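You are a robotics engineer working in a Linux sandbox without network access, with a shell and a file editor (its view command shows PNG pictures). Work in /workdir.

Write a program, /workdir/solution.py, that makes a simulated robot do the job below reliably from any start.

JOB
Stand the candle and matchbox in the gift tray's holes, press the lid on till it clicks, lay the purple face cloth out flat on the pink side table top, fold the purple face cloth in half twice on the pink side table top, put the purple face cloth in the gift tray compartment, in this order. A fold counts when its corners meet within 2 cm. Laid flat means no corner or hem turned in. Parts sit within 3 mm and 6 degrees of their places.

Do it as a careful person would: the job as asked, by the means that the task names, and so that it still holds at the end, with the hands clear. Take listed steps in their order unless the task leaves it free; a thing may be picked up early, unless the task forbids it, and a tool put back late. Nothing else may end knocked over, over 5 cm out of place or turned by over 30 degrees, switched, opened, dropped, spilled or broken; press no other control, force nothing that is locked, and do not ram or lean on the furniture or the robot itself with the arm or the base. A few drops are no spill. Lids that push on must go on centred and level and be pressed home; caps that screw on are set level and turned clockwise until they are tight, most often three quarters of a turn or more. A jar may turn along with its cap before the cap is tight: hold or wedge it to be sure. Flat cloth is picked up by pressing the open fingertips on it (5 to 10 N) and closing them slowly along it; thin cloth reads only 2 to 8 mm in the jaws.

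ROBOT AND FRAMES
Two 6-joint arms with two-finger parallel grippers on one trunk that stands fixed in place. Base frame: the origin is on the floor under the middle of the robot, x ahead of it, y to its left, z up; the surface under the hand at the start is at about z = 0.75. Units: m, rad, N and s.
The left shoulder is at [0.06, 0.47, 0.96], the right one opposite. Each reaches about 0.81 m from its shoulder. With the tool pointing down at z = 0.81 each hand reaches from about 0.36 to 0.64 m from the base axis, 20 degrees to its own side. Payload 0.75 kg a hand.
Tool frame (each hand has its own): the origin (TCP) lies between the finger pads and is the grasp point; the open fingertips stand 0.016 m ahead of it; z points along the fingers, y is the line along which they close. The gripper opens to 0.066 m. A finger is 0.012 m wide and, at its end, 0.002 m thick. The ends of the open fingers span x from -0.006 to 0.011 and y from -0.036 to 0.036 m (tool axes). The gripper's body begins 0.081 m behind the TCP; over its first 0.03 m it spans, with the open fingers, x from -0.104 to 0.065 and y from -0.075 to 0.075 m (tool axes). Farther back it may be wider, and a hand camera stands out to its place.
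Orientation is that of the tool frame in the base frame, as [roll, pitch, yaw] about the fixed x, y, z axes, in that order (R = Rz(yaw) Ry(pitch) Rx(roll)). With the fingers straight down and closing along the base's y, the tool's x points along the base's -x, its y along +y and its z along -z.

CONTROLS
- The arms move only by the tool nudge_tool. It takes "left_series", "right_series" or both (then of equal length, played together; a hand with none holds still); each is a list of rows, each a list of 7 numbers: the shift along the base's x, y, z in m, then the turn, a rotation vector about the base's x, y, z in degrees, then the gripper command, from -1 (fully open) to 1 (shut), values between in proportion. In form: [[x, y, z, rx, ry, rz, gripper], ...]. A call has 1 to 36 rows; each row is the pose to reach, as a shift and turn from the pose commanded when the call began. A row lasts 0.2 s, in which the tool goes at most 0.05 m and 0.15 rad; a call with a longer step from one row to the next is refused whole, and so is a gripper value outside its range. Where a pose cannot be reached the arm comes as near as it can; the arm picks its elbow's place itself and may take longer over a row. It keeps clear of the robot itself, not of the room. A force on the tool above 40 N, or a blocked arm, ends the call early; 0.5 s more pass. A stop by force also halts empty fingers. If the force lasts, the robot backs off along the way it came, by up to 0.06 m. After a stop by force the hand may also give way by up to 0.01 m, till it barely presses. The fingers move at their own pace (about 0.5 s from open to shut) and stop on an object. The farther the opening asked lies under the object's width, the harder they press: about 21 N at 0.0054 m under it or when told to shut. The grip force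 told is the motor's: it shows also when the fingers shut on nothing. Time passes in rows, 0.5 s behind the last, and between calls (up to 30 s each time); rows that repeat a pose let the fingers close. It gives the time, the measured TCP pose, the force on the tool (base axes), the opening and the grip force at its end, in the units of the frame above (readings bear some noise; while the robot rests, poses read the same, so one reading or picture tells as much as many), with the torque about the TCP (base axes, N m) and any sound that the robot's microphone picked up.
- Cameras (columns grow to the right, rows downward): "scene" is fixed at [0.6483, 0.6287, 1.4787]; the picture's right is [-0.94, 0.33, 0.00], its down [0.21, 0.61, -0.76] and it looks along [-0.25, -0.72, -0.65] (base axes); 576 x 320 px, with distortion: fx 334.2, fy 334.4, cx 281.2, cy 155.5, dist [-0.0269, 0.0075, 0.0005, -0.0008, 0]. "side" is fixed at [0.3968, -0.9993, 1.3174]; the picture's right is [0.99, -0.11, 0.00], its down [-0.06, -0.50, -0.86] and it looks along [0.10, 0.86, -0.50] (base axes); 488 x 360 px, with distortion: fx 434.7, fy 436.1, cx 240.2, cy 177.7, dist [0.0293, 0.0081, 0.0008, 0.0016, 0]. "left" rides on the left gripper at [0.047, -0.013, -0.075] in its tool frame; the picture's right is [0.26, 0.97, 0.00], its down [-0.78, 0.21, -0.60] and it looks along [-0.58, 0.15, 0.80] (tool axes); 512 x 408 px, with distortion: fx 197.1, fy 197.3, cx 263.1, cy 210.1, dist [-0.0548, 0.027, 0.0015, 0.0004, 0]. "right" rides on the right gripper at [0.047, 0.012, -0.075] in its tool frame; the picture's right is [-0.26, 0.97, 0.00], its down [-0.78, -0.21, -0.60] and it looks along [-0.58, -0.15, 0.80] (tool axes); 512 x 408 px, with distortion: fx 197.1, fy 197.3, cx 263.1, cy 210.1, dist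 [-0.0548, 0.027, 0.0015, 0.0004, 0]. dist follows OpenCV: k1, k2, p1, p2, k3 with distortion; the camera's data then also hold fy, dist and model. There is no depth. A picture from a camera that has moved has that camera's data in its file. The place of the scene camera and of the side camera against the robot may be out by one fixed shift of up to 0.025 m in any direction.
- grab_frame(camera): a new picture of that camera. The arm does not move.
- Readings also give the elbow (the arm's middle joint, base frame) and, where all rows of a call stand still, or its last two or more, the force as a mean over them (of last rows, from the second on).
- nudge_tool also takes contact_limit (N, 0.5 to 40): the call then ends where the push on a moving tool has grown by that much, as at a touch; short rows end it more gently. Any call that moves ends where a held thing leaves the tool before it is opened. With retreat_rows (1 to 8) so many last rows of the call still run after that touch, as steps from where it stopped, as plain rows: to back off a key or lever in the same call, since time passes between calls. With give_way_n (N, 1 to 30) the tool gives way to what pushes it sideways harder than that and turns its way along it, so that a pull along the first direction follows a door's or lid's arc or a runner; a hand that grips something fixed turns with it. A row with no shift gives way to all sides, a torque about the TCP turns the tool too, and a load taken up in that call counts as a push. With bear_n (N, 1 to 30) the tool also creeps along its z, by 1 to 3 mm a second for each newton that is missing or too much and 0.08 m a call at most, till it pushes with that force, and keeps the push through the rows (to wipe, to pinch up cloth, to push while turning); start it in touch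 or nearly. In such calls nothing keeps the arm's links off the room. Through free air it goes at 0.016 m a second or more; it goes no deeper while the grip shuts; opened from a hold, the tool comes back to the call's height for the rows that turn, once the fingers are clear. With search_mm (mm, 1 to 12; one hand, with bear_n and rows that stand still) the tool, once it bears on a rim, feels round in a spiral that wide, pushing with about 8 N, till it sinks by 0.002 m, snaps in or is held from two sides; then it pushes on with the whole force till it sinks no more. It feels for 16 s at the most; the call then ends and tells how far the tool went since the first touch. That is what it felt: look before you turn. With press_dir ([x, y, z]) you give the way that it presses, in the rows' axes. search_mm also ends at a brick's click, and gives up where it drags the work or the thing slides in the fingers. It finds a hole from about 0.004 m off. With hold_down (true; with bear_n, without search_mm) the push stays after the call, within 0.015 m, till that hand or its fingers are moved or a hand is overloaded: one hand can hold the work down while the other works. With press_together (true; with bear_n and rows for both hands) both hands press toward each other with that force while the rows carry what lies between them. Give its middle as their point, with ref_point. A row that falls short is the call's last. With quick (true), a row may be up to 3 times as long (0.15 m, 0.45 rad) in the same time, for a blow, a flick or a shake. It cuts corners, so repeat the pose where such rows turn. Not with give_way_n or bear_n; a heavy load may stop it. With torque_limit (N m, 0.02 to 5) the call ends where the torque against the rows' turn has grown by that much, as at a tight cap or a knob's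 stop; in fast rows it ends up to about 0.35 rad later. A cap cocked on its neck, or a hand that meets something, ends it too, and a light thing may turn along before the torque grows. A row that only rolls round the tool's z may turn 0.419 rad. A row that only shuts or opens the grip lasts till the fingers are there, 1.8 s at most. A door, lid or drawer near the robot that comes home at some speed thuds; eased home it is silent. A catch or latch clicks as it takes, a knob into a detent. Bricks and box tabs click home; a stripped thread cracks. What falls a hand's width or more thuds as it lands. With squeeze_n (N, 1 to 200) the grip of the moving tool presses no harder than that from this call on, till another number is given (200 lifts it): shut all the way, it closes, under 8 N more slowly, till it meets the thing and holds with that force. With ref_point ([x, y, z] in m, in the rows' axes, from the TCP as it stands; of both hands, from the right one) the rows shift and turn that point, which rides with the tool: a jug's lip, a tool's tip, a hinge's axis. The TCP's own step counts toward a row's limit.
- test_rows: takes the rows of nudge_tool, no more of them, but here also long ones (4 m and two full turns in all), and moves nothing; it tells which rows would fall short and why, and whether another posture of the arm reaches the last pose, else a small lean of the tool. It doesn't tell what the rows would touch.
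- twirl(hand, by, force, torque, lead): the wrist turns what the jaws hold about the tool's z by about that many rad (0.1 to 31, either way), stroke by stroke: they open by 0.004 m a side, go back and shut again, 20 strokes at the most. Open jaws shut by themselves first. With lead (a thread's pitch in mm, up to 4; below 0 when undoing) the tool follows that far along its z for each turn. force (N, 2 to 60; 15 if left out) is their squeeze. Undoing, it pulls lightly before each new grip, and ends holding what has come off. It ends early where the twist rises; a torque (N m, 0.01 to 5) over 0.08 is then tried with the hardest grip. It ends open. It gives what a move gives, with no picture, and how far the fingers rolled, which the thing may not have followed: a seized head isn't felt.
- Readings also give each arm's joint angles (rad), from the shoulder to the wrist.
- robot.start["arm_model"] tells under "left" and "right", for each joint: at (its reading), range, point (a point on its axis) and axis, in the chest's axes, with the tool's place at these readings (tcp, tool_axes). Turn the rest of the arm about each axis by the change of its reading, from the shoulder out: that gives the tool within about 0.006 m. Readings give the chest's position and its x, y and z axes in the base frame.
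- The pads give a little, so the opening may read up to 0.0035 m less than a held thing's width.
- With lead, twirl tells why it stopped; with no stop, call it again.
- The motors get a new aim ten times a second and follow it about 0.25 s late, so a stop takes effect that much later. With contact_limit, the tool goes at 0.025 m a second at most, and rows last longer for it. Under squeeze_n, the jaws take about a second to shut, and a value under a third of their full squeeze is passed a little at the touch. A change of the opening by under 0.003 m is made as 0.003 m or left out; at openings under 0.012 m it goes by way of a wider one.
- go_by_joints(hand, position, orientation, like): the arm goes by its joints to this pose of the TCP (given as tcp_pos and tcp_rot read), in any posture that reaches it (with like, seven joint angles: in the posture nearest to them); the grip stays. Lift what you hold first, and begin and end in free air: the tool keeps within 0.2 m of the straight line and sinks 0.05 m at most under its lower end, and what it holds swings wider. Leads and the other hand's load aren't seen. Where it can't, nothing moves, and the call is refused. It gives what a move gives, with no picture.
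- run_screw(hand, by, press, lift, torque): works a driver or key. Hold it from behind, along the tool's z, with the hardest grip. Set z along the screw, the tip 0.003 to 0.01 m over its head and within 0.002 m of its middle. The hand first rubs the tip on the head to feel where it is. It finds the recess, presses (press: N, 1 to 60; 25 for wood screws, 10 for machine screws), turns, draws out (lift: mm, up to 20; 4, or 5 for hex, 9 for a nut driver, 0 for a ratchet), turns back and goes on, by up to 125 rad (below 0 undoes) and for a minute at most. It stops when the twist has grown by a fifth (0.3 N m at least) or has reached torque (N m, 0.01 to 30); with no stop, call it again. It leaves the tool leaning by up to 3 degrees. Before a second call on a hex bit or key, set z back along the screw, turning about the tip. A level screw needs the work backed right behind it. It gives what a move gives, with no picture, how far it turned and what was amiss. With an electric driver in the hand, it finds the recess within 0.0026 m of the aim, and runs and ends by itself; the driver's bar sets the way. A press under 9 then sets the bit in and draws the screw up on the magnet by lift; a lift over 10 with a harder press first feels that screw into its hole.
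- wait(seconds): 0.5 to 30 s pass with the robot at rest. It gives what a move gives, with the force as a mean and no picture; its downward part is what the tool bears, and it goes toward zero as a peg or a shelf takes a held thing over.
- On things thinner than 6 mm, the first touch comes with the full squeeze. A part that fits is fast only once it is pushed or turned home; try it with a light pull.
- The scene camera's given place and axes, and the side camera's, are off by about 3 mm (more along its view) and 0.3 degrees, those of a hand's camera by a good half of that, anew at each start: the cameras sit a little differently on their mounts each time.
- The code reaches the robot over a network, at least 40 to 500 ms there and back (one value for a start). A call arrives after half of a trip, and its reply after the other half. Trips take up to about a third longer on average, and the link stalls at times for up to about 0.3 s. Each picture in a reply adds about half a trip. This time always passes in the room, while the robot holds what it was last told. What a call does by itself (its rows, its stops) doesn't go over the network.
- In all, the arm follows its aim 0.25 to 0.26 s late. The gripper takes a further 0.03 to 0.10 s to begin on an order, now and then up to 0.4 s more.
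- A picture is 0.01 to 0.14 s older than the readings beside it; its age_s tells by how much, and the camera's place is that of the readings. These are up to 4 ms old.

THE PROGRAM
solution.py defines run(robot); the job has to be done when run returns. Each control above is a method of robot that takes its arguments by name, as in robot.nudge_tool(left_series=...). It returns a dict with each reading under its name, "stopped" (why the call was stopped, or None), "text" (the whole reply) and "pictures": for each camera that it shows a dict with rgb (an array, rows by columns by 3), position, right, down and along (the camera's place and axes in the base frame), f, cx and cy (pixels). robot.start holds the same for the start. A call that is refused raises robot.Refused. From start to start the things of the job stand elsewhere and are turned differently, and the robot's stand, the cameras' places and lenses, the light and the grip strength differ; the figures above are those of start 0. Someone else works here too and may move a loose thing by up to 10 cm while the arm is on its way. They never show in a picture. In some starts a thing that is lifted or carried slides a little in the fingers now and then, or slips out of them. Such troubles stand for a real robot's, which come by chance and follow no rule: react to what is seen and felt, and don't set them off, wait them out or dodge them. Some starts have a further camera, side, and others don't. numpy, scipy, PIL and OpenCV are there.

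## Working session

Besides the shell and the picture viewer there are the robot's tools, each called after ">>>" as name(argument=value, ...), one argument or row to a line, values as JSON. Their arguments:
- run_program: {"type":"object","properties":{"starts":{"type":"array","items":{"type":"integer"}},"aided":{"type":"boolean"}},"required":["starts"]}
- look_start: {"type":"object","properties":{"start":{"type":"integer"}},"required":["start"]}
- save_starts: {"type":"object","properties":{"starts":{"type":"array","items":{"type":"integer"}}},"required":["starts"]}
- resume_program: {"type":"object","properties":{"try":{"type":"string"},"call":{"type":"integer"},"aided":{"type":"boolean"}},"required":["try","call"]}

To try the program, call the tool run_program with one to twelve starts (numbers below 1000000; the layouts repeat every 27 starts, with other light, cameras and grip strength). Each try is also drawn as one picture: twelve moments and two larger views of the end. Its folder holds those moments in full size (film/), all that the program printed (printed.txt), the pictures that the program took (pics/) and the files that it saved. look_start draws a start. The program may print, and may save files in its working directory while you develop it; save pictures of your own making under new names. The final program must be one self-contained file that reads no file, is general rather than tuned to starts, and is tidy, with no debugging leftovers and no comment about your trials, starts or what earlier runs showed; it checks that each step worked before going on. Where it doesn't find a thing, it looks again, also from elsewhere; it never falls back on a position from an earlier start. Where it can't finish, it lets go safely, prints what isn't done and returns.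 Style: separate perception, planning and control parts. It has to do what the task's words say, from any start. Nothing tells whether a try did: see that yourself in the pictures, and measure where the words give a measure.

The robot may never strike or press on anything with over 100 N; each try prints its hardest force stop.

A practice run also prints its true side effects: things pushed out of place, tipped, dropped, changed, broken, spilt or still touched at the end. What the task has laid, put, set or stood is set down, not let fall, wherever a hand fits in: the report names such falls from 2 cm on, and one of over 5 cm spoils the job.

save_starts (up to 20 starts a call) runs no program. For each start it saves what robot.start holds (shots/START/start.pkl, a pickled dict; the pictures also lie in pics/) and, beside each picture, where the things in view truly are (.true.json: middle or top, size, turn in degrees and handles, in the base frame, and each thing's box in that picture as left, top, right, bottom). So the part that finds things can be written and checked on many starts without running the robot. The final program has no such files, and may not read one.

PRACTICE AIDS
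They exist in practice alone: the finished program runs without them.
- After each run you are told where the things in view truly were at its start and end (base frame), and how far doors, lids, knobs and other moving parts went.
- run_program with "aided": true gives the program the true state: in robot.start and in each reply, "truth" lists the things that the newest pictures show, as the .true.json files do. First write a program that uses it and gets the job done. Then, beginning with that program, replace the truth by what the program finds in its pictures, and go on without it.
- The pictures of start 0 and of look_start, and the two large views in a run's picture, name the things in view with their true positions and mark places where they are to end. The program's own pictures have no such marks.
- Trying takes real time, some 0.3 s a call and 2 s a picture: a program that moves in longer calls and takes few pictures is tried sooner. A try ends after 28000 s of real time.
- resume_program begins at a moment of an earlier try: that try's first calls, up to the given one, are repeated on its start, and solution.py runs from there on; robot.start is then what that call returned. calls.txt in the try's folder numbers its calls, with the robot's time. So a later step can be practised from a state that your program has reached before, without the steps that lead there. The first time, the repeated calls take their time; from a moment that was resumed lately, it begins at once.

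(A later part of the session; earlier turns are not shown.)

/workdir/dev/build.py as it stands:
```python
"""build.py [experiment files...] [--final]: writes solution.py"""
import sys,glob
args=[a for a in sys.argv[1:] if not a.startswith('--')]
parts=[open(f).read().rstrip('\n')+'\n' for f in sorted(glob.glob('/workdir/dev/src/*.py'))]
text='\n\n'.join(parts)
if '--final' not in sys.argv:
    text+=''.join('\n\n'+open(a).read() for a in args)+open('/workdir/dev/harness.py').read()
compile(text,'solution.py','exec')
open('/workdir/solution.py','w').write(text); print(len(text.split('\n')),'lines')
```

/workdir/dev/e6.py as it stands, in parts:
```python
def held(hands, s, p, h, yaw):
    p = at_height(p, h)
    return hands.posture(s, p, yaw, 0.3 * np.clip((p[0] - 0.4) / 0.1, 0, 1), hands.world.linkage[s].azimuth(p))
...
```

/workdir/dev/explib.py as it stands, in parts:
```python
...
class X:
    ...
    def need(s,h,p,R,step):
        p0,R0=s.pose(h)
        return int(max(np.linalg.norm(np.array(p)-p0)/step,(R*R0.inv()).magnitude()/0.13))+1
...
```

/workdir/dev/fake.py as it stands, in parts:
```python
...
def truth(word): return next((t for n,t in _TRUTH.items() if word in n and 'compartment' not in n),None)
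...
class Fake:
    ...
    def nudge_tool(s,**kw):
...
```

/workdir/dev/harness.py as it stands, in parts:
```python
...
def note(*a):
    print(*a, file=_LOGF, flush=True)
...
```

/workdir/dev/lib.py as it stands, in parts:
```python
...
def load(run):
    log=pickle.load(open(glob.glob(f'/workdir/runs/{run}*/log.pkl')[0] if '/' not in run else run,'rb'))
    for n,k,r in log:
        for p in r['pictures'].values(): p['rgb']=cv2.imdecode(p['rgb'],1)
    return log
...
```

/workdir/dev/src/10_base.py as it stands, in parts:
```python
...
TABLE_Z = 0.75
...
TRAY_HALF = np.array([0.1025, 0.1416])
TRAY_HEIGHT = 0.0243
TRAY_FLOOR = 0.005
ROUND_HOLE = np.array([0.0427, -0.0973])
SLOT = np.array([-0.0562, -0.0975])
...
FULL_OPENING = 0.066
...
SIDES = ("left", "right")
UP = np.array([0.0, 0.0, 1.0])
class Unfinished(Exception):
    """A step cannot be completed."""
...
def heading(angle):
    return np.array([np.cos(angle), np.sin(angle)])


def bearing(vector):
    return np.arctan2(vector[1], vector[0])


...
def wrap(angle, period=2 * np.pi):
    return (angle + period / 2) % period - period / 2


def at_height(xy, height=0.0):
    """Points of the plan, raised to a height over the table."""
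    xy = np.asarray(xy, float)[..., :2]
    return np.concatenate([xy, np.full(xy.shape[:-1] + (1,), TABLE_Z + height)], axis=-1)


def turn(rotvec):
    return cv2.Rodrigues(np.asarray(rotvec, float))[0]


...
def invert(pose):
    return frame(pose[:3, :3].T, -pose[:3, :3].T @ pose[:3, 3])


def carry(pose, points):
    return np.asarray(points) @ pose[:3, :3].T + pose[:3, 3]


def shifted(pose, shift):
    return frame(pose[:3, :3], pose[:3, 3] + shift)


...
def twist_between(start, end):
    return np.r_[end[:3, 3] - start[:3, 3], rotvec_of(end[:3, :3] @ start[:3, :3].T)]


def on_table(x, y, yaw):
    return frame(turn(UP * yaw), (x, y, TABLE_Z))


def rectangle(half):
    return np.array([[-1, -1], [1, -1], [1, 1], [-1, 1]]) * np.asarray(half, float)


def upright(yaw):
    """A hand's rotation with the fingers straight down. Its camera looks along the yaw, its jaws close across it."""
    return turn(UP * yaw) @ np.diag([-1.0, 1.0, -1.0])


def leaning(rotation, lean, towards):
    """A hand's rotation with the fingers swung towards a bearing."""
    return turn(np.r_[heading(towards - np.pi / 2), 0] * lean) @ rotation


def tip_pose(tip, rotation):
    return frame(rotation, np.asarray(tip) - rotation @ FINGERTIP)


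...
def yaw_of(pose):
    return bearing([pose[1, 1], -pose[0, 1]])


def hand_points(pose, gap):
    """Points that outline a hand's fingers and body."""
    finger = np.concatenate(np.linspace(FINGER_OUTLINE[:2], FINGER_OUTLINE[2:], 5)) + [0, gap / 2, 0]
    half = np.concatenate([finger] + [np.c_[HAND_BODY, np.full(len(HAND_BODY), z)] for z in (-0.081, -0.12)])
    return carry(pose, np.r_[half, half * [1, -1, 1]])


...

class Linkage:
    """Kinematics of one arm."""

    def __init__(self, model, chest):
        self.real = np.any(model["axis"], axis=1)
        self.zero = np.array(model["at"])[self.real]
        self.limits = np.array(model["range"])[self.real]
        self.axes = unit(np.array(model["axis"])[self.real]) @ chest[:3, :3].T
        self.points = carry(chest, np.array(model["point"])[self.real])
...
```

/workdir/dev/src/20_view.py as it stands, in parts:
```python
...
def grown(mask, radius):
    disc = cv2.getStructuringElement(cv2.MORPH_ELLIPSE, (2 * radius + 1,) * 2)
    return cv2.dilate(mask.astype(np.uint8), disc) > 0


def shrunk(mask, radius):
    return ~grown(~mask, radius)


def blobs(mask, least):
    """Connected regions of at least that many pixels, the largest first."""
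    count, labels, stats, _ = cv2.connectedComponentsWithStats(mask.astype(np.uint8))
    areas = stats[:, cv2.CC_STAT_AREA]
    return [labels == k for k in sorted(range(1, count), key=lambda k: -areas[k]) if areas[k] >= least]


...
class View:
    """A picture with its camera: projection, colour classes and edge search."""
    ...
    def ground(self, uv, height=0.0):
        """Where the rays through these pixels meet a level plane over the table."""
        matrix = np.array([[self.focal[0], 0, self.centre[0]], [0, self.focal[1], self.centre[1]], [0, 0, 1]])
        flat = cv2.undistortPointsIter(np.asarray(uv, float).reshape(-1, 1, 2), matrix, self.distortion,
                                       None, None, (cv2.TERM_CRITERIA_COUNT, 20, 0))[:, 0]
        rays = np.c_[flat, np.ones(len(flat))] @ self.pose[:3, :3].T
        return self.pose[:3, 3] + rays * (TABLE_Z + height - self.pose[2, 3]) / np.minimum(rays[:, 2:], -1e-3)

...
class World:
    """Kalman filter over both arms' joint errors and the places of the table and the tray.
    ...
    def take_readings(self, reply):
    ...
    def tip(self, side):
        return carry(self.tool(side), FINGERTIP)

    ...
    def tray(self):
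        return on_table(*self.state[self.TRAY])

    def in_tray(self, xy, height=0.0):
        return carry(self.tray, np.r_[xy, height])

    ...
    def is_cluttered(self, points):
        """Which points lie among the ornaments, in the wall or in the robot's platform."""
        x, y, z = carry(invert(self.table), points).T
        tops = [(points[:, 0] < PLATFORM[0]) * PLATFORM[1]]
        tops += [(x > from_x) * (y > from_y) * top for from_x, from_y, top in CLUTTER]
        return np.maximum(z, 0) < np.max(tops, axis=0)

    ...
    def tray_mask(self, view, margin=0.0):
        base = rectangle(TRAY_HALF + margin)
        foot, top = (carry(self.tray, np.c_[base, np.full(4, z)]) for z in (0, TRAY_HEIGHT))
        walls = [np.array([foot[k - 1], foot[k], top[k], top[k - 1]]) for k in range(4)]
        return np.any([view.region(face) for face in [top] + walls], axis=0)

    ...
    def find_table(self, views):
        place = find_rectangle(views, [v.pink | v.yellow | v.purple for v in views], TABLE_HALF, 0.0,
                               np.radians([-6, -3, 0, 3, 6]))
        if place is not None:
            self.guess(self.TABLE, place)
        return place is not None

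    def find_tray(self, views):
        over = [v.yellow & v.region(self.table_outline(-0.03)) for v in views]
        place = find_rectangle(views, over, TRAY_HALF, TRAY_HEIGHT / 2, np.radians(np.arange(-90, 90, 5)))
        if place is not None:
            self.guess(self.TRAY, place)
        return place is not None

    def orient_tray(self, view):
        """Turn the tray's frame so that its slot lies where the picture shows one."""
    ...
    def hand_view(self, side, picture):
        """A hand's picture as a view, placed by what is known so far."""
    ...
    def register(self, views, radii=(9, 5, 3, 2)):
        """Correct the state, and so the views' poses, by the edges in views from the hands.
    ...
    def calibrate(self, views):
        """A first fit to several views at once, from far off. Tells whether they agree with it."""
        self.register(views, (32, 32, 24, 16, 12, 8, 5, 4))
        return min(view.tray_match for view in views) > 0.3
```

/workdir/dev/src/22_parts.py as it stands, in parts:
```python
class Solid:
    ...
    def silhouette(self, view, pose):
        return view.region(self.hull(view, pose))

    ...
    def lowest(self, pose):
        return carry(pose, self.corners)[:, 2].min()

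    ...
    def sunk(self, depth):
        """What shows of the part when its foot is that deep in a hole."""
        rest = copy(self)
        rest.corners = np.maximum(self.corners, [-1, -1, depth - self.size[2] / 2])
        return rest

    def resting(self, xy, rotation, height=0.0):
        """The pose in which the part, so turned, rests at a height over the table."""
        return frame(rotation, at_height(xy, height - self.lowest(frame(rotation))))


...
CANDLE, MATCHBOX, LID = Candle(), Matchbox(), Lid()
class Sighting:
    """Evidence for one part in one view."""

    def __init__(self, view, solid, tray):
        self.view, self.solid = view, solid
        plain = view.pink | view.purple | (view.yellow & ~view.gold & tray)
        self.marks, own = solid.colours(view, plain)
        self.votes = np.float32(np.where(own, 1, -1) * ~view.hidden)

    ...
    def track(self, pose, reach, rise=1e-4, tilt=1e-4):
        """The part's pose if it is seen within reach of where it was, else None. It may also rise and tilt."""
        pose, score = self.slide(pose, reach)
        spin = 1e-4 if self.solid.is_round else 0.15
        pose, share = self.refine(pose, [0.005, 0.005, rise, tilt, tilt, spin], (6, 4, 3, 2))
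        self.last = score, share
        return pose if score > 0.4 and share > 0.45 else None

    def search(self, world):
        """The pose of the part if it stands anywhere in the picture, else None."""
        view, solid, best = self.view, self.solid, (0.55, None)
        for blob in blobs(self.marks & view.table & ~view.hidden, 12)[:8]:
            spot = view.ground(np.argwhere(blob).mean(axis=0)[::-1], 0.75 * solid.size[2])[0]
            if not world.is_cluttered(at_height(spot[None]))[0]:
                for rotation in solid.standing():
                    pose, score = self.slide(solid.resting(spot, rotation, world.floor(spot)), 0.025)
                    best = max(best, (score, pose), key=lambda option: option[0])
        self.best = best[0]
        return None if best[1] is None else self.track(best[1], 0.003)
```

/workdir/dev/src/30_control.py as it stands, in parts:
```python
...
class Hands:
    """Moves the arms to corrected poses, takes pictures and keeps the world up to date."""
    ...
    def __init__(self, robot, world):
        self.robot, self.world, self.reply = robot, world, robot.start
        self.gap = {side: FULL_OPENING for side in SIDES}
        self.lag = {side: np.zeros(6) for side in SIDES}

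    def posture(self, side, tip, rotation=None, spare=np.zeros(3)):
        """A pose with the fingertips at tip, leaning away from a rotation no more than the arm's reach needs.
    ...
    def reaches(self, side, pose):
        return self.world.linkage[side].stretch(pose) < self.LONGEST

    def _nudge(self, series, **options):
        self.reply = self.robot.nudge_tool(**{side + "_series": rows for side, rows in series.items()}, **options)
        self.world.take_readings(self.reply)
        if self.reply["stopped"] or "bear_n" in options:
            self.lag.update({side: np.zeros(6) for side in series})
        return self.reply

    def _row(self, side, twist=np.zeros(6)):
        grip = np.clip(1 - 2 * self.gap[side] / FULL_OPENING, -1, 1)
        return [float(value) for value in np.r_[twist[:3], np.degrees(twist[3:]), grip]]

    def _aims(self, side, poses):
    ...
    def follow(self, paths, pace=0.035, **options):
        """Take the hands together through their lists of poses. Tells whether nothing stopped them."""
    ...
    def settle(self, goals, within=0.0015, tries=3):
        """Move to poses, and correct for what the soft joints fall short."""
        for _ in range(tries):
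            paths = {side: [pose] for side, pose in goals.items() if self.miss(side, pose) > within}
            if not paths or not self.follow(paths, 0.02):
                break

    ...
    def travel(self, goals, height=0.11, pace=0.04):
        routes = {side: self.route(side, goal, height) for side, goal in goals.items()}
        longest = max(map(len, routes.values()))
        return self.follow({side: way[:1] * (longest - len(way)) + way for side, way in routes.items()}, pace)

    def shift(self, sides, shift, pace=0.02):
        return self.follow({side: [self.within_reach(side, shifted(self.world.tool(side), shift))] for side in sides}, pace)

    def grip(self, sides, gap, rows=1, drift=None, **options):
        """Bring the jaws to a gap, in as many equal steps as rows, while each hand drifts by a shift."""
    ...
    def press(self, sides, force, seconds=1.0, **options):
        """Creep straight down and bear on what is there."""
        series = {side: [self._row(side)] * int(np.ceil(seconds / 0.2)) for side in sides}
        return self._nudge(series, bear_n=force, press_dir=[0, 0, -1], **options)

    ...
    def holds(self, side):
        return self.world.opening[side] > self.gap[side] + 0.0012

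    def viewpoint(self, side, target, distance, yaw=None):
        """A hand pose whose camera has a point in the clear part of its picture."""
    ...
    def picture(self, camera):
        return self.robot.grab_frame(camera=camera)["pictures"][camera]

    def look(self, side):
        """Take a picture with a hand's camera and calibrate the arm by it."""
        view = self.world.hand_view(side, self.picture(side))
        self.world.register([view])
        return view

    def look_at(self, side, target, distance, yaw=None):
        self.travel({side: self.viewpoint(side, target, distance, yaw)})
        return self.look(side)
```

```bash
cd /workdir; cat > dev/src/40_start.py <<'EOF'
# ======================================================================================
# Planning
# ======================================================================================

def take_stock(hands):
    """Find the table and the tray, and calibrate both arms by them."""
    world, pictures = hands.world, hands.robot.start["pictures"]
    for attempt in range(4):
        first = [world.hand_view(side, pictures[side]) for side in SIDES]
        views = [View(pictures["scene"])] + first
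        if world.find_table(views) and world.find_tray(views):
            hands.travel({"left": hands.viewpoint("left", world.in_tray([0, 0.12]), 0.33),
                          "right": hands.viewpoint("right", world.in_tray([0, -0.2]), 0.4)})
            second = [world.hand_view(side, hands.picture(side)) for side in SIDES]
            if world.calibrate(first + second):
                for view in second:
                    world.register([view])
                if world.orient_tray(second[1]):
                    return
        hands.travel({side: hands.posture(side, at_height([0.35 + 0.04 * attempt, sign * (0.4 - 0.06 * attempt)], 0.3))
                      for side, sign in zip(SIDES, (1, -1))}, 0.2)
        pictures = {camera: hands.picture(camera) for camera in ("scene",) + SIDES}
    raise Unfinished("the tray was not found")


def lookouts(world):
    """Points to look at, one after another, so as to see all of the table that the right hand works on."""
    spots = [(-0.1, -0.36), (0.07, -0.13), (0.09, -0.42), (-0.1, -0.1), (-0.15, -0.5), (0.0, 0.1)]
    return list(carry(world.table, np.c_[spots, np.zeros(len(spots))]))
EOF
cat > dev/src/42_part_plan.py <<'EOF'
@dataclass
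class Fit:
    """Where a part goes in the tray: past a rim and down to a seat. The fingers take it depth below its top."""

    place: np.ndarray
    rim: float
    seat: float
    depth: float


CANDLE_TOP = TRAY_FLOOR + CANDLE.size[2]
FITS = {CANDLE: Fit(ROUND_HOLE, TRAY_HEIGHT, TRAY_FLOOR, 0.023),
        MATCHBOX: Fit(SLOT, TRAY_HEIGHT, TRAY_FLOOR, 0.012),
        LID: Fit(ROUND_HOLE, CANDLE_TOP, CANDLE_TOP - 0.012, 0.010)}


class PartWork:
    """Finds the candle, the matchbox and the lid, and fits them with the right hand."""

    SIDE = "right"

    def __init__(self, hands):
        self.hands, self.world = hands, hands.world
        self.poses, self.seated, self.cloth = {}, set(), np.zeros((0, 3))
        self.held = None

    # ---- Looking

    def look_round(self, spot):
        """Look at a spot, and note the loose things there. Returns the parts that were seen."""
        view, seen = self.hands.look_at(self.SIDE, spot, 0.37), {}
        for solid in set(FITS) - self.seated:
            seen[solid] = Sighting(view, solid, self.world).search()
        seen = {solid: pose for solid, pose in seen.items() if pose is not None}
        self.poses.update(seen)
        self.cloth = max(self.cloth, cloth_points(view, self.world), key=len)
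        return seen

    def find(self, solid):
        last = [at_height(self.poses[solid][:3, 3])] if solid in self.poses else []
        for spot in last + lookouts(self.world):
            if solid in self.look_round(spot):
                return self.poses[solid]
        raise Unfinished(f"the {solid.name} was not found standing on the table")

    def sight(self, solid, pose):
        """A close look at a part that is thought to be at a pose."""
        view = self.world.hand_view(self.SIDE, self.hands.picture(self.SIDE))
        view.covered = grown(solid.silhouette(view, pose), 4)
        self.world.register([view])
        view.hidden &= ~shrunk(solid.silhouette(view, pose), 4) | view.dark
        return Sighting(view, solid, self.world)

    def check_hold(self, solid):
        """Measure anew how the part sits in the jaws. Tells whether it is still there."""
        pose = None
        if self.hands.holds(self.SIDE):
            sighting = self.sight(solid, self.world.tool(self.SIDE) @ self.held)
            pose = sighting.track(self.world.tool(self.SIDE) @ self.held, 0.006, 0.004, 0.04)
        if pose is not None:
            self.held = invert(self.world.tool(self.SIDE)) @ pose
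        return self.hands.holds(self.SIDE)

    def obstacles(self, but):
        """Points on the tops of the things on the table, all but one part."""
        corners = rectangle(TRAY_HALF)
        wall = np.concatenate([np.linspace(a, b, 50) for a, b in zip(corners, np.roll(corners, 1, axis=0))])
        parts = [carry(pose, solid.corners) for solid, pose in self.poses.items() if solid is not but]
        return np.concatenate([carry(self.world.tray, np.c_[wall, np.full(len(wall), TRAY_HEIGHT)]), self.cloth] + parts)

    # ---- Picking up

    def plan_grasp(self, solid, pose):
        """The hand's pose and the gap of its jaws that take a part with the least lean and the most room."""
        azimuth, depth = self.world.linkage[self.SIDE].azimuth(pose[:3, 3]), FITS[solid].depth
        if solid.is_round:
            options = [(azimuth + roll, FULL_OPENING, 0.0) for roll in np.radians(np.arange(-90, 91, 15))]
        else:
            along = bearing(pose[:, 0])
            options = [(azimuth + wrap(along - azimuth, np.pi), solid.size[1] + 0.016, 0.0),
                       (azimuth + wrap(along + np.pi / 2 - azimuth, np.pi), FULL_OPENING, 0.6)]
        pad, obstacles, grasps = pose[:3, 3] + UP * (solid.size[2] - depth) / 2, self.obstacles(solid), []
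        for yaw, gap, cost in options:
            for lean in np.arange(0, 0.95, 0.03):
                rotation = leaning(upright(yaw), lean, yaw)
                hand = tip_pose(pad + rotation[:, 2] * depth / 2, rotation)
                if self.hands.reaches(self.SIDE, hand) and self.hands.reaches(self.SIDE, shifted(hand, UP * 0.03)):
                    points = hand_points(hand, gap)
                    crowding = max(0, 0.014 - room_over(points, obstacles)) / 0.007
                    cost += lean + 0.1 * abs(yaw - azimuth) + crowding ** 2 + 3 * self.world.is_cluttered(points).any()
                    grasps.append((cost, hand, gap))
                    break
        if not grasps:
            raise Unfinished(f"the {solid.name} is out of reach")
        return min(grasps, key=lambda grasp: grasp[0])[1:]

    def back_off(self, distance=0.07):
        tool = self.world.tool(self.SIDE)
        self.hands.follow({self.SIDE: [shifted(tool, -distance * tool[:3, 2])]}, 0.015)

    def pick_up(self, solid):
        """Take a part, looking on the way whether it is still where it was. Tells whether it is held."""
        hands, side, pose = self.hands, self.SIDE, self.find(solid)
        grasp, hands.gap[side] = self.plan_grasp(solid, pose)
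        clear = FITS[solid].depth + 0.012
        for back, reach in ((0.09, 0.025), (clear, 0.012), (0.0, 0.005)):
            goal = shifted(grasp, -back * grasp[:3, 2])
            if back > clear:
                hands.travel({side: goal})
            else:
                hands.settle({side: shifted(grasp, -clear * grasp[:3, 2])})
                hands.settle({side: goal})
            seen = self.sight(solid, pose).track(pose, reach)
            if seen is None:
                self.back_off()
                return False
            grasp, pose = (seen @ invert(pose)) @ grasp, seen
            self.poses[solid] = pose
        hands.settle({side: grasp})
        width = solid.size[1] if hands.gap[side] < solid.size[0] else solid.size[0]
        hands.grip([side], 0, 3)
        if abs(self.world.opening[side] + 0.001 - width) > 0.004:
            self.release(width)
            return False
        seen = self.sight(solid, pose).track(pose, 0.005)
        self.held = invert(self.world.tool(side)) @ (pose if seen is None else seen)
        return True

    def release(self, width):
        self.hands.grip([self.SIDE], min(FULL_OPENING, width + 0.016), 3)
        self.back_off()

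    # ---- Putting in

    def aligned(self, solid):
        """The rotation in which the held part goes in, with the least roll of the hand."""
        tool = self.world.tool(self.SIDE)
        yaw = self.world.linkage[self.SIDE].azimuth(self.world.in_tray(FITS[solid].place))
        yaw = bearing((tool @ self.held)[:, 0]) + yaw - yaw_of(tool)
        return turn(UP * (yaw if solid.is_round else yaw + wrap(bearing(self.world.tray[:, 1]) - yaw, np.pi)))

    def carry_over(self, solid, goal):
        """Bring the held part to a pose, no higher than the things on its way need."""
        pose, obstacles = self.world.tool(self.SIDE) @ self.held, self.obstacles(solid)
        way = np.linspace(pose[:2, 3], goal[:2, 3], 40)
        passed = np.linalg.norm(obstacles[:, None, :2] - way, axis=2).min(axis=1) < 0.055
        rise = obstacles[passed, 2].max(initial=TABLE_Z + TRAY_HEIGHT) + 0.012 - solid.lowest(pose)
        height = self.world.tip(self.SIDE)[2] - TABLE_Z + rise
        return self.hands.travel({self.SIDE: goal @ invert(self.held)}, height, 0.02)

    def foot(self, solid):
        return solid.lowest(self.world.tool(self.SIDE) @ self.held) - TABLE_Z

    def put_in(self, solid):
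        """Line the held part up over its place and lower it; if it meets the rim, lift it and aim anew."""
        hands, side, fit, rotation = self.hands, self.SIDE, FITS[solid], self.aligned(solid)

        def hand_at(height, offset=np.zeros(2)):
            return solid.resting(self.world.in_tray(fit.place + offset), rotation, height) @ invert(self.held)

        self.carry_over(solid, hand_at(fit.rim + 0.014) @ self.held)
        offsets = [0.0006 * k ** 0.7 * heading(2.4 * k) for k in range(12)]
        for offset in offsets:
            if not self.check_hold(solid):
                return False
            hands.settle({side: hand_at(fit.rim + 0.006, offset)}, 0.001)
            if not self.check_hold(solid):
                return False
            hands.settle({side: hand_at(fit.rim + 0.003, offset)}, 0.0008, 4)
            hands.follow({side: [hand_at(fit.rim - 0.008, offset)]}, 0.003)
            if self.foot(solid) < fit.rim - 0.003:
                hands.shift([side], UP * min(0, fit.seat - self.foot(solid)), 0.004)
                hands.press([side], 5)
                if self.foot(solid) < fit.seat + 0.005:
                    self.poses[solid] = hand_at(fit.seat) @ self.held
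                    self.release(self.world.opening[side])
                    return True
            hands.shift([side], UP * (fit.rim + 0.007 - self.foot(solid)), 0.006)
        self.set_aside(solid)
        return False

    def set_aside(self, solid):
        """Stand the held part back where it came from."""
        self.carry_over(solid, shifted(self.poses[solid], UP * 0.004))
        self.hands.press([self.SIDE], 4)
        self.release(self.world.opening[self.SIDE])

    def is_seated(self, solid):
        fit = FITS[solid]
        shown = solid.sunk(0 if solid is LID else fit.rim - fit.seat)
        sighting = self.sight(shown, self.poses[solid])
        home = solid.resting(self.world.in_tray(fit.place), self.poses[solid][:3, :3], fit.seat)
        pose = sighting.track(home, 0.004, 0.003, 0.03)
        return pose is not None and np.linalg.norm(pose[:3, 3] - home[:3, 3]) < 0.005

    def fit(self, solid):
        for _ in range(6):
            if self.pick_up(solid) and self.put_in(solid) and self.is_seated(solid):
                self.seated.add(solid)
                return
        raise Unfinished(f"the {solid.name} is not in its place")

    def press_lid(self):
        """Press the shut fingers on the middle of the lid, harder each time, until it clicks."""
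        hands, side = self.hands, self.SIDE
        hands.grip([side], 0)
        for force in (18, 25, 32, 36):
            if "snap" in hands.heard:
                return
            top = hands.posture(side, self.world.in_tray(ROUND_HOLE, CANDLE_TOP + 0.006))
            hands.settle({side: shifted(top, UP * 0.02)})
            self.sight(LID, self.poses[LID])
            hands.settle({side: hands.posture(side, self.world.in_tray(ROUND_HOLE, CANDLE_TOP + 0.006))})
            hands.press([side], force, 2.0)
            self.back_off(0.04)
        if "snap" not in hands.heard:
            raise Unfinished("the lid did not click")
EOF
python3 - <<'EOF'
p='/workdir/dev/src/22_parts.py'; s=open(p).read()
s=s.replace('''    def __init__(self, view, solid, tray):
        self.view, self.solid = view, solid
        plain = view.pink | view.purple | (view.yellow & ~view.gold & tray)''','''    def __init__(self, view, solid, world):
        self.view, self.solid, self.world = view, solid, world
        plain = view.pink | view.purple | (view.yellow & ~view.gold & world.tray_mask(view, 0.002))''')
s=s.replace('''    def search(self, world):
        """The pose of the part if it stands anywhere in the picture, else None."""
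        view, solid, best = self.view, self.solid, (0.55, None)''','''    def search(self):
        """The pose of the part if it stands anywhere in the picture, else None."""
        view, solid, world, best = self.view, self.solid, self.world, (0.55, None)''')
s=s.replace("        self.best = best[0]\n","")
open(p,'w').write(s)
p='/workdir/dev/src/24_cloth.py'; s=open(p).read()
s='''def cloth_points(view, world):
    """Points all over the cloth, as far as a view shows it, at the height of a heap."""
    for blob in blobs(shrunk(view.purple & view.table & ~view.hidden, 1), 250):
        points = view.ground(np.argwhere(blob)[:, ::-1], 0.01)
        cells = np.unique(np.round(points[~world.is_cluttered(points), :2] / 0.008), axis=0)
        if len(cells) > 60:
            return at_height(0.008 * cells, 0.025)
    return np.zeros((0, 3))


'''+s
open(p,'w').write(s)
p='/workdir/dev/src/10_base.py'; s=open(p).read()
s=s.replace('''class Linkage:''','''def room_over(points, tops):
    """The least distance between points and things that reach from the table up to their tops."""
    offsets = points[:, None] - tops
    return np.linalg.norm(np.maximum(offsets, [-np.inf, -np.inf, 0]), axis=2).min()


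class Linkage:''')
open(p,'w').write(s)
p='/workdir/dev/src/30_control.py'; s=open(p).read()
s=s.replace('''        self.robot, self.world, self.reply = robot, world, robot.start
''','''        self.robot, self.world, self.heard = robot, world, ""
''')
s=s.replace('''        self.reply = self.robot.nudge_tool(**{side + "_series": rows for side, rows in series.items()}, **options)
        self.world.take_readings(self.reply)
        if self.reply["stopped"] or "bear_n" in options:
            self.lag.update({side: np.zeros(6) for side in series})
        return self.reply
''','''        reply = self.robot.nudge_tool(**{side + "_series": rows for side, rows in series.items()}, **options)
        self._take(reply)
        if reply["stopped"] or "bear_n" in options:
            self.lag.update({side: np.zeros(6) for side in series})
        return reply

    def _take(self, reply):
        self.world.take_readings(reply)
        self.heard += "".join(line for line in reply["text"].splitlines() if line.startswith("heard"))
''')
open(p,'w').write(s)
EOF
grep -o 'heard[^"]*' runs/005_start1/trace.txt | head; python3 - <<'EOF'
import pickle
log=pickle.load(open('/workdir/runs/005_start1/log.pkl','rb'))
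for n,k,r in log:
    if 'heard' in r.get('text',''): print(repr(r['text'][-300:])); print([x for x in r.keys()])
print(log[3][0], log[3][2]['text'][:1500], log[3][2].keys())
EOF
```

```text
heard: snap
".8\nright_joint angles: [0.45, 0.522, 0.0, 1.689, -0.014, 0.904, 0.059]\nright_elbow: [0.241, -0.3819, 1.1898]\nright joints allow a turn about the tool's z of: [2.967, -3.142]\nchest position: [-0.0005, 0.0, 0.96]\nchest axes: [[1.0, 0.0, 0.0006], [0.0, 1.0, -0.0002], [-0.0006, 0.0002, 1.0]]\nheard: snap"
['stopped', 'text', 't', 'left_tcp_pos', 'left_tcp_rot', 'left_wrist_force', 'left_mean force', 'left_wrist_torque', 'left_width', 'left_finger_force', 'left_joint angles', 'left_elbow', 'right_tcp_pos', 'right_tcp_rot', 'right_wrist_force', 'right_mean force', 'right_wrist_torque', 'right_width', 'right_finger_force', 'right_joint angles', 'right_elbow', "right joints allow a turn about the tool's z of", 'chest position', 'chest axes', 'heard', 'truth', 'pictures']
grab_frame taken dict_keys(['stopped', 'text', 'taken', 'truth', 'pictures'])
```

```bash
cd /workdir; python3 - <<'EOF'
p='/workdir/dev/src/30_control.py'; s=open(p).read()
s=s.replace('''        self._take(reply)
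''','''        self.world.take_readings(reply)
        self.heard += str(reply.get("heard", ""))
''')
s=s.replace('''
    def _take(self, reply):
        self.world.take_readings(reply)
        self.heard += "".join(line for line in reply["text"].splitlines() if line.startswith("heard"))
''','')
open(p,'w').write(s)
EOF
cat > dev/zlib.py <<'EOF'
def spy(cls, name, after=None, before=None):
    f = getattr(cls, name)
    def g(self, *a, **k):
        if before: before(self, *a, **k)
        r = f(self, *a, **k)
        if after: after(self, r, *a, **k)
        return r
    setattr(cls, name, g)
def mm(v, d=0): return str(np.round(np.asarray(v) * 1e3, d).tolist()).replace('.0,', ',').replace('.0]', ']').replace(' ', '')
def tr_rel(word):
    t, y = truth(word), truth('gift tray')
    P = on_table(*y['centre'][:2], np.radians(y['yaw'] + 90))
    return carry(invert(P), np.array(t['centre'])), t
def _track(self, r, pose, *a, **k):
    rel, t = tr_rel(self.solid.name)
    note('TRACK', self.solid.name, 'score %.2f share %.2f tray %.2f' % (*self.last, getattr(self.view, 'tray_match', -1)), None if r is None else (mm(twist_between(pose, r), 1), 'est-true', mm(carry(invert(self.world.tray), r[:3, 3]) - rel, 1), 'tilt', round(float(np.degrees(np.arccos(min(1, r[2, 2])))), 1), t['tilt']))
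spy(Sighting, 'track', _track)
spy(PartWork, 'plan_grasp', lambda s, r, solid, pose: note('GRASP', solid.name, 'lean %.2f yaw %.0f gap %.3f room %.3f' % (np.arccos(-r[0][2, 2]), np.degrees(yaw_of(r[0])), r[1], room_over(hand_points(*r), s.obstacles(solid)))))
for _n in ('pick_up', 'put_in', 'is_seated'):
    spy(PartWork, _n, lambda s, r, solid, n=_n: note('R', n, solid.name, r, 'call', s.hands.robot.n, mm(tr_rel(solid.name)[0] - np.r_[FITS[solid].place, 0]), truth(solid.name)['tilt'], truth(solid.name)['yaw']))
spy(PartWork, 'foot', lambda s, r, solid: note('FOOT', round(r * 1e3, 1), mm(carry(invert(s.world.tray), (s.world.tool('right') @ s.held)[:3, 3])[:2] - FITS[solid].place, 1)))
spy(Hands, 'settle', lambda s, r, goals, *a: note('SETTLED', *[mm(twist_between(s.world.tool(h), g), 1) for h, g in goals.items()]))
EOF
cat > dev/e13.py <<'EOF'
def run(robot):
    w = World(robot.start); hands = Hands(robot, w); take_stock(hands)
    pw = PartWork(hands)
    for spot in lookouts(w)[:2]: pw.look_round(spot)
    for solid in FITS:
        hands.heard = ''; pw.fit(solid)
    pw.press_lid(); hands.travel({'right': hands.viewpoint('right', w.in_tray(ROUND_HOLE), 0.3)}); hands.look('right')
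    note('R END', hands.heard, *[(mm(tr_rel(s.name)[0] - np.r_[FITS[s].place, 0]), truth(s.name)['tilt']) for s in FITS], truth('matchbox')['yaw'], truth('gift tray')['yaw'])
EOF
python3 dev/build.py dev/zlib.py dev/e13.py
```

```text
1865 lines
```

>>> run_program(
  starts=[1,9,22],
  aided=true,
)

```text
start 1: the program ran to its end; ended at 85 s after 63 calls; force stops 0; side effects: none; picture: runs/022_start1/film.png
truly, at the start (base frame, m): lavender tin candle middle [0.589, -0.046, 0.776], turned 149.0 degrees; teal matchbox middle [0.445, -0.405, 0.768], turned -145.0 degrees; gold tin lid middle [0.367, -0.4, 0.758], turned 74.0 degrees; purple face cloth middle [0.598, -0.505, 0.77], its own corners [[0.608, -0.43, 0.754], [0.541, -0.504, 0.753], [0.6, -0.647, 0.753], [0.687, -0.429, 0.754]], 34% lying open; pink side table top top [0.533, -0.058, 0.75], turned -90.0 degrees; gift tray compartment top [0.412, -0.141, 0.755], turned -90.0 degrees; pink glass bead middle [0.444, 0.567, 0.757], turned -50.0 degrees; curled wax shaving middle [0.415, 0.586, 0.751], turned 45.0 degrees; curled wax shaving middle [0.405, 0.567, 0.751], turned 0.0 degrees; curled wax shaving middle [0.421, 0.58, 0.751], turned 47.0 degrees; curled wax shaving middle [0.419, 0.566, 0.751], turned 38.0 degrees; curled wax shaving middle [0.413, 0.597, 0.751], turned 50.0 degrees; curled wax shaving middle [0.388, 0.568, 0.751], turned 105.0 degrees; curled wax shaving middle [0.377, 0.579, 0.751], turned -2.0 degrees; curled wax shaving middle [0.379, 0.568, 0.751], turned 81.0 degrees; green resin bow middle [0.444, 0.593, 0.752], turned -110.0 degrees
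truly, at the end (base frame, m): lavender tin candle middle [0.451, -0.279, 0.781], turned 136.0 degrees; teal matchbox middle [0.445, -0.405, 0.768], turned -145.0 degrees; gold tin lid middle [0.367, -0.4, 0.758], turned 74.0 degrees; purple face cloth middle [0.598, -0.505, 0.77], its own corners [[0.608, -0.43, 0.754], [0.541, -0.504, 0.753], [0.6, -0.647, 0.753], [0.687, -0.429, 0.754]], 34% lying open; pink side table top top [0.533, -0.058, 0.75], turned -90.0 degrees; gift tray compartment top [0.41, -0.141, 0.755], turned -91.0 degrees; wooden gift tray middle [0.41, -0.18, 0.762], turned -91.0 degrees; toy frog middle [0.702, 0.053, 0.814], turned -104.0 degrees; toy mouse middle [0.708, 0.104, 0.803], turned -104.0 degrees; toy owl middle [0.762, 0.051, 0.846], turned -104.0 degrees; toy duck middle [0.71, 0.138, 0.792], turned -98.0 degrees; toy crab middle [0.698, 0.176, 0.797], turned -98.0 degrees; toy pig middle [0.761, 0.099, 0.847], turned -104.0 degrees; clear display stand middle [0.734, 0.126, 0.783], turned -90.0 degrees; toy lamb middle [0.698, 0.212, 0.796], turned -98.0 degrees; toy chick middle [0.762, 0.148, 0.847], turned -104.0 degrees
Traceback (most recent call last):
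  File "solution.py", line 1860, in run
    _main(spy)
    ~~~~~^^^^^
  File "solution.py", line 1815, in run
    hands.heard = ''; pw.fit(solid)
                      ~~~~~~^^^^^^^
  File "solution.py", line 1371, in fit
    raise Unfinished(f"the {solid.name} is not in its place")
<run_path>.Unfinished: the candle is not in its place

calls 63 real 70

start 9: the program ran to its end; ended at 114 s after 80 calls; force stops 0; side effects: none; picture: runs/022_start9/film.png
truly, at the start (base frame, m): lavender tin candle middle [0.572, -0.156, 0.776], turned -130.0 degrees; teal matchbox middle [0.58, -0.246, 0.768], turned -173.0 degrees; gold tin lid middle [0.628, -0.32, 0.758], turned -125.0 degrees; purple face cloth middle [0.522, -0.507, 0.772], its own corners [[0.511, -0.437, 0.754], [0.475, -0.531, 0.753], [0.571, -0.641, 0.753], [0.578, -0.413, 0.754]], 33% lying open; pink side table top top [0.533, -0.058, 0.75], turned -90.0 degrees; gift tray compartment top [0.412, -0.141, 0.755], turned -90.0 degrees; wooden gift tray middle [0.412, -0.18, 0.762], turned -90.0 degrees
truly, at the end (base frame, m): lavender tin candle middle [0.455, -0.277, 0.781], turned -136.0 degrees; teal matchbox middle [0.58, -0.246, 0.768], turned -173.0 degrees; gold tin lid middle [0.628, -0.32, 0.758], turned -125.0 degrees; purple face cloth middle [0.522, -0.507, 0.772], its own corners [[0.511, -0.437, 0.754], [0.475, -0.531, 0.753], [0.571, -0.641, 0.753], [0.578, -0.413, 0.754]], 33% lying open; pink side table top top [0.533, -0.058, 0.75], turned -90.0 degrees; gift tray compartment top [0.413, -0.14, 0.755], turned -90.0 degrees; wooden gift tray middle [0.413, -0.179, 0.762], turned -90.0 degrees; toy frog middle [0.702, 0.053, 0.814], turned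 -104.0 degrees; toy mouse middle [0.708, 0.104, 0.803], turned -104.0 degrees; toy duck middle [0.71, 0.138, 0.792], turned -98.0 degrees; toy owl middle [0.762, 0.051, 0.846], turned -104.0 degrees; toy crab middle [0.698, 0.176, 0.797], turned -98.0 degrees; toy pig middle [0.761, 0.099, 0.847], turned -104.0 degrees; clear display stand middle [0.734, 0.126, 0.783], turned -90.0 degrees; toy lamb middle [0.698, 0.212, 0.796], turned -98.0 degrees; toy chick middle [0.762, 0.148, 0.847], turned -104.0 degrees
Traceback (most recent call last):
  File "solution.py", line 1860, in run
    _main(spy)
    ~~~~~^^^^^
  File "solution.py", line 1815, in run
    hands.heard = ''; pw.fit(solid)
                      ~~~~~~^^^^^^^
  File "solution.py", line 1371, in fit
    raise Unfinished(f"the {solid.name} is not in its place")
<run_path>.Unfinished: the candle is not in its place

calls 80 real 88

start 22: the program ran to its end; ended at 84 s after 67 calls; force stops 0; side effects: none; picture: runs/022_start22/film.png
truly, at the start (base frame, m): lavender tin candle middle [0.574, -0.143, 0.776], turned -25.0 degrees; teal matchbox middle [0.619, -0.243, 0.768], turned 100.0 degrees; gold tin lid middle [0.396, -0.371, 0.758], turned -178.0 degrees; purple face cloth middle [0.537, -0.473, 0.771], its own corners [[0.537, -0.395, 0.753], [0.484, -0.482, 0.753], [0.572, -0.611, 0.753], [0.607, -0.388, 0.754]], 33% lying open; pink side table top top [0.533, -0.058, 0.75], turned -90.0 degrees; gift tray compartment top [0.412, -0.141, 0.755], turned -90.0 degrees; wooden gift tray middle [0.412, -0.18, 0.762], turned -90.0 degrees; toy frog middle [0.702, 0.053, 0.814], turned -104.0 degrees; toy mouse middle [0.708, 0.104, 0.803], turned -104.0 degrees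; toy crab middle [0.698, 0.176, 0.797], turned -98.0 degrees; toy duck middle [0.71, 0.138, 0.792], turned -98.0 degrees; toy owl middle [0.762, 0.051, 0.846], turned -104.0 degrees
truly, at the end (base frame, m): lavender tin candle middle [0.456, -0.278, 0.781], turned -32.0 degrees; teal matchbox middle [0.619, -0.243, 0.768], turned 100.0 degrees; gold tin lid middle [0.396, -0.371, 0.758], turned -178.0 degrees; purple face cloth middle [0.537, -0.473, 0.771], its own corners [[0.537, -0.395, 0.753], [0.484, -0.482, 0.753], [0.572, -0.611, 0.753], [0.607, -0.388, 0.754]], 33% lying open; pink side table top top [0.533, -0.058, 0.75], turned -90.0 degrees; gift tray compartment top [0.413, -0.14, 0.755], turned -90.0 degrees; wooden gift tray middle [0.413, -0.179, 0.762], turned -90.0 degrees; toy frog middle [0.702, 0.053, 0.814], turned -104.0 degrees; toy mouse middle [0.708, 0.104, 0.803], turned -104.0 degrees; toy owl middle [0.762, 0.051, 0.846], turned -104.0 degrees; toy duck middle [0.71, 0.138, 0.792], turned -98.0 degrees; toy crab middle [0.698, 0.176, 0.797], turned -98.0 degrees; toy pig middle [0.761, 0.099, 0.847], turned -104.0 degrees; clear display stand middle [0.734, 0.126, 0.783], turned -90.0 degrees; toy lamb middle [0.698, 0.212, 0.796], turned -98.0 degrees; toy chick middle [0.762, 0.148, 0.847], turned -104.0 degrees
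Traceback (most recent call last):
  File "solution.py", line 1860, in run
    _main(spy)
    ~~~~~^^^^^
  File "solution.py", line 1815, in run
    hands.heard = ''; pw.fit(solid)
                      ~~~~~~^^^^^^^
  File "solution.py", line 1371, in fit
    raise Unfinished(f"the {solid.name} is not in its place")
<run_path>.Unfinished: the candle is not in its place

calls 67 real 78
```

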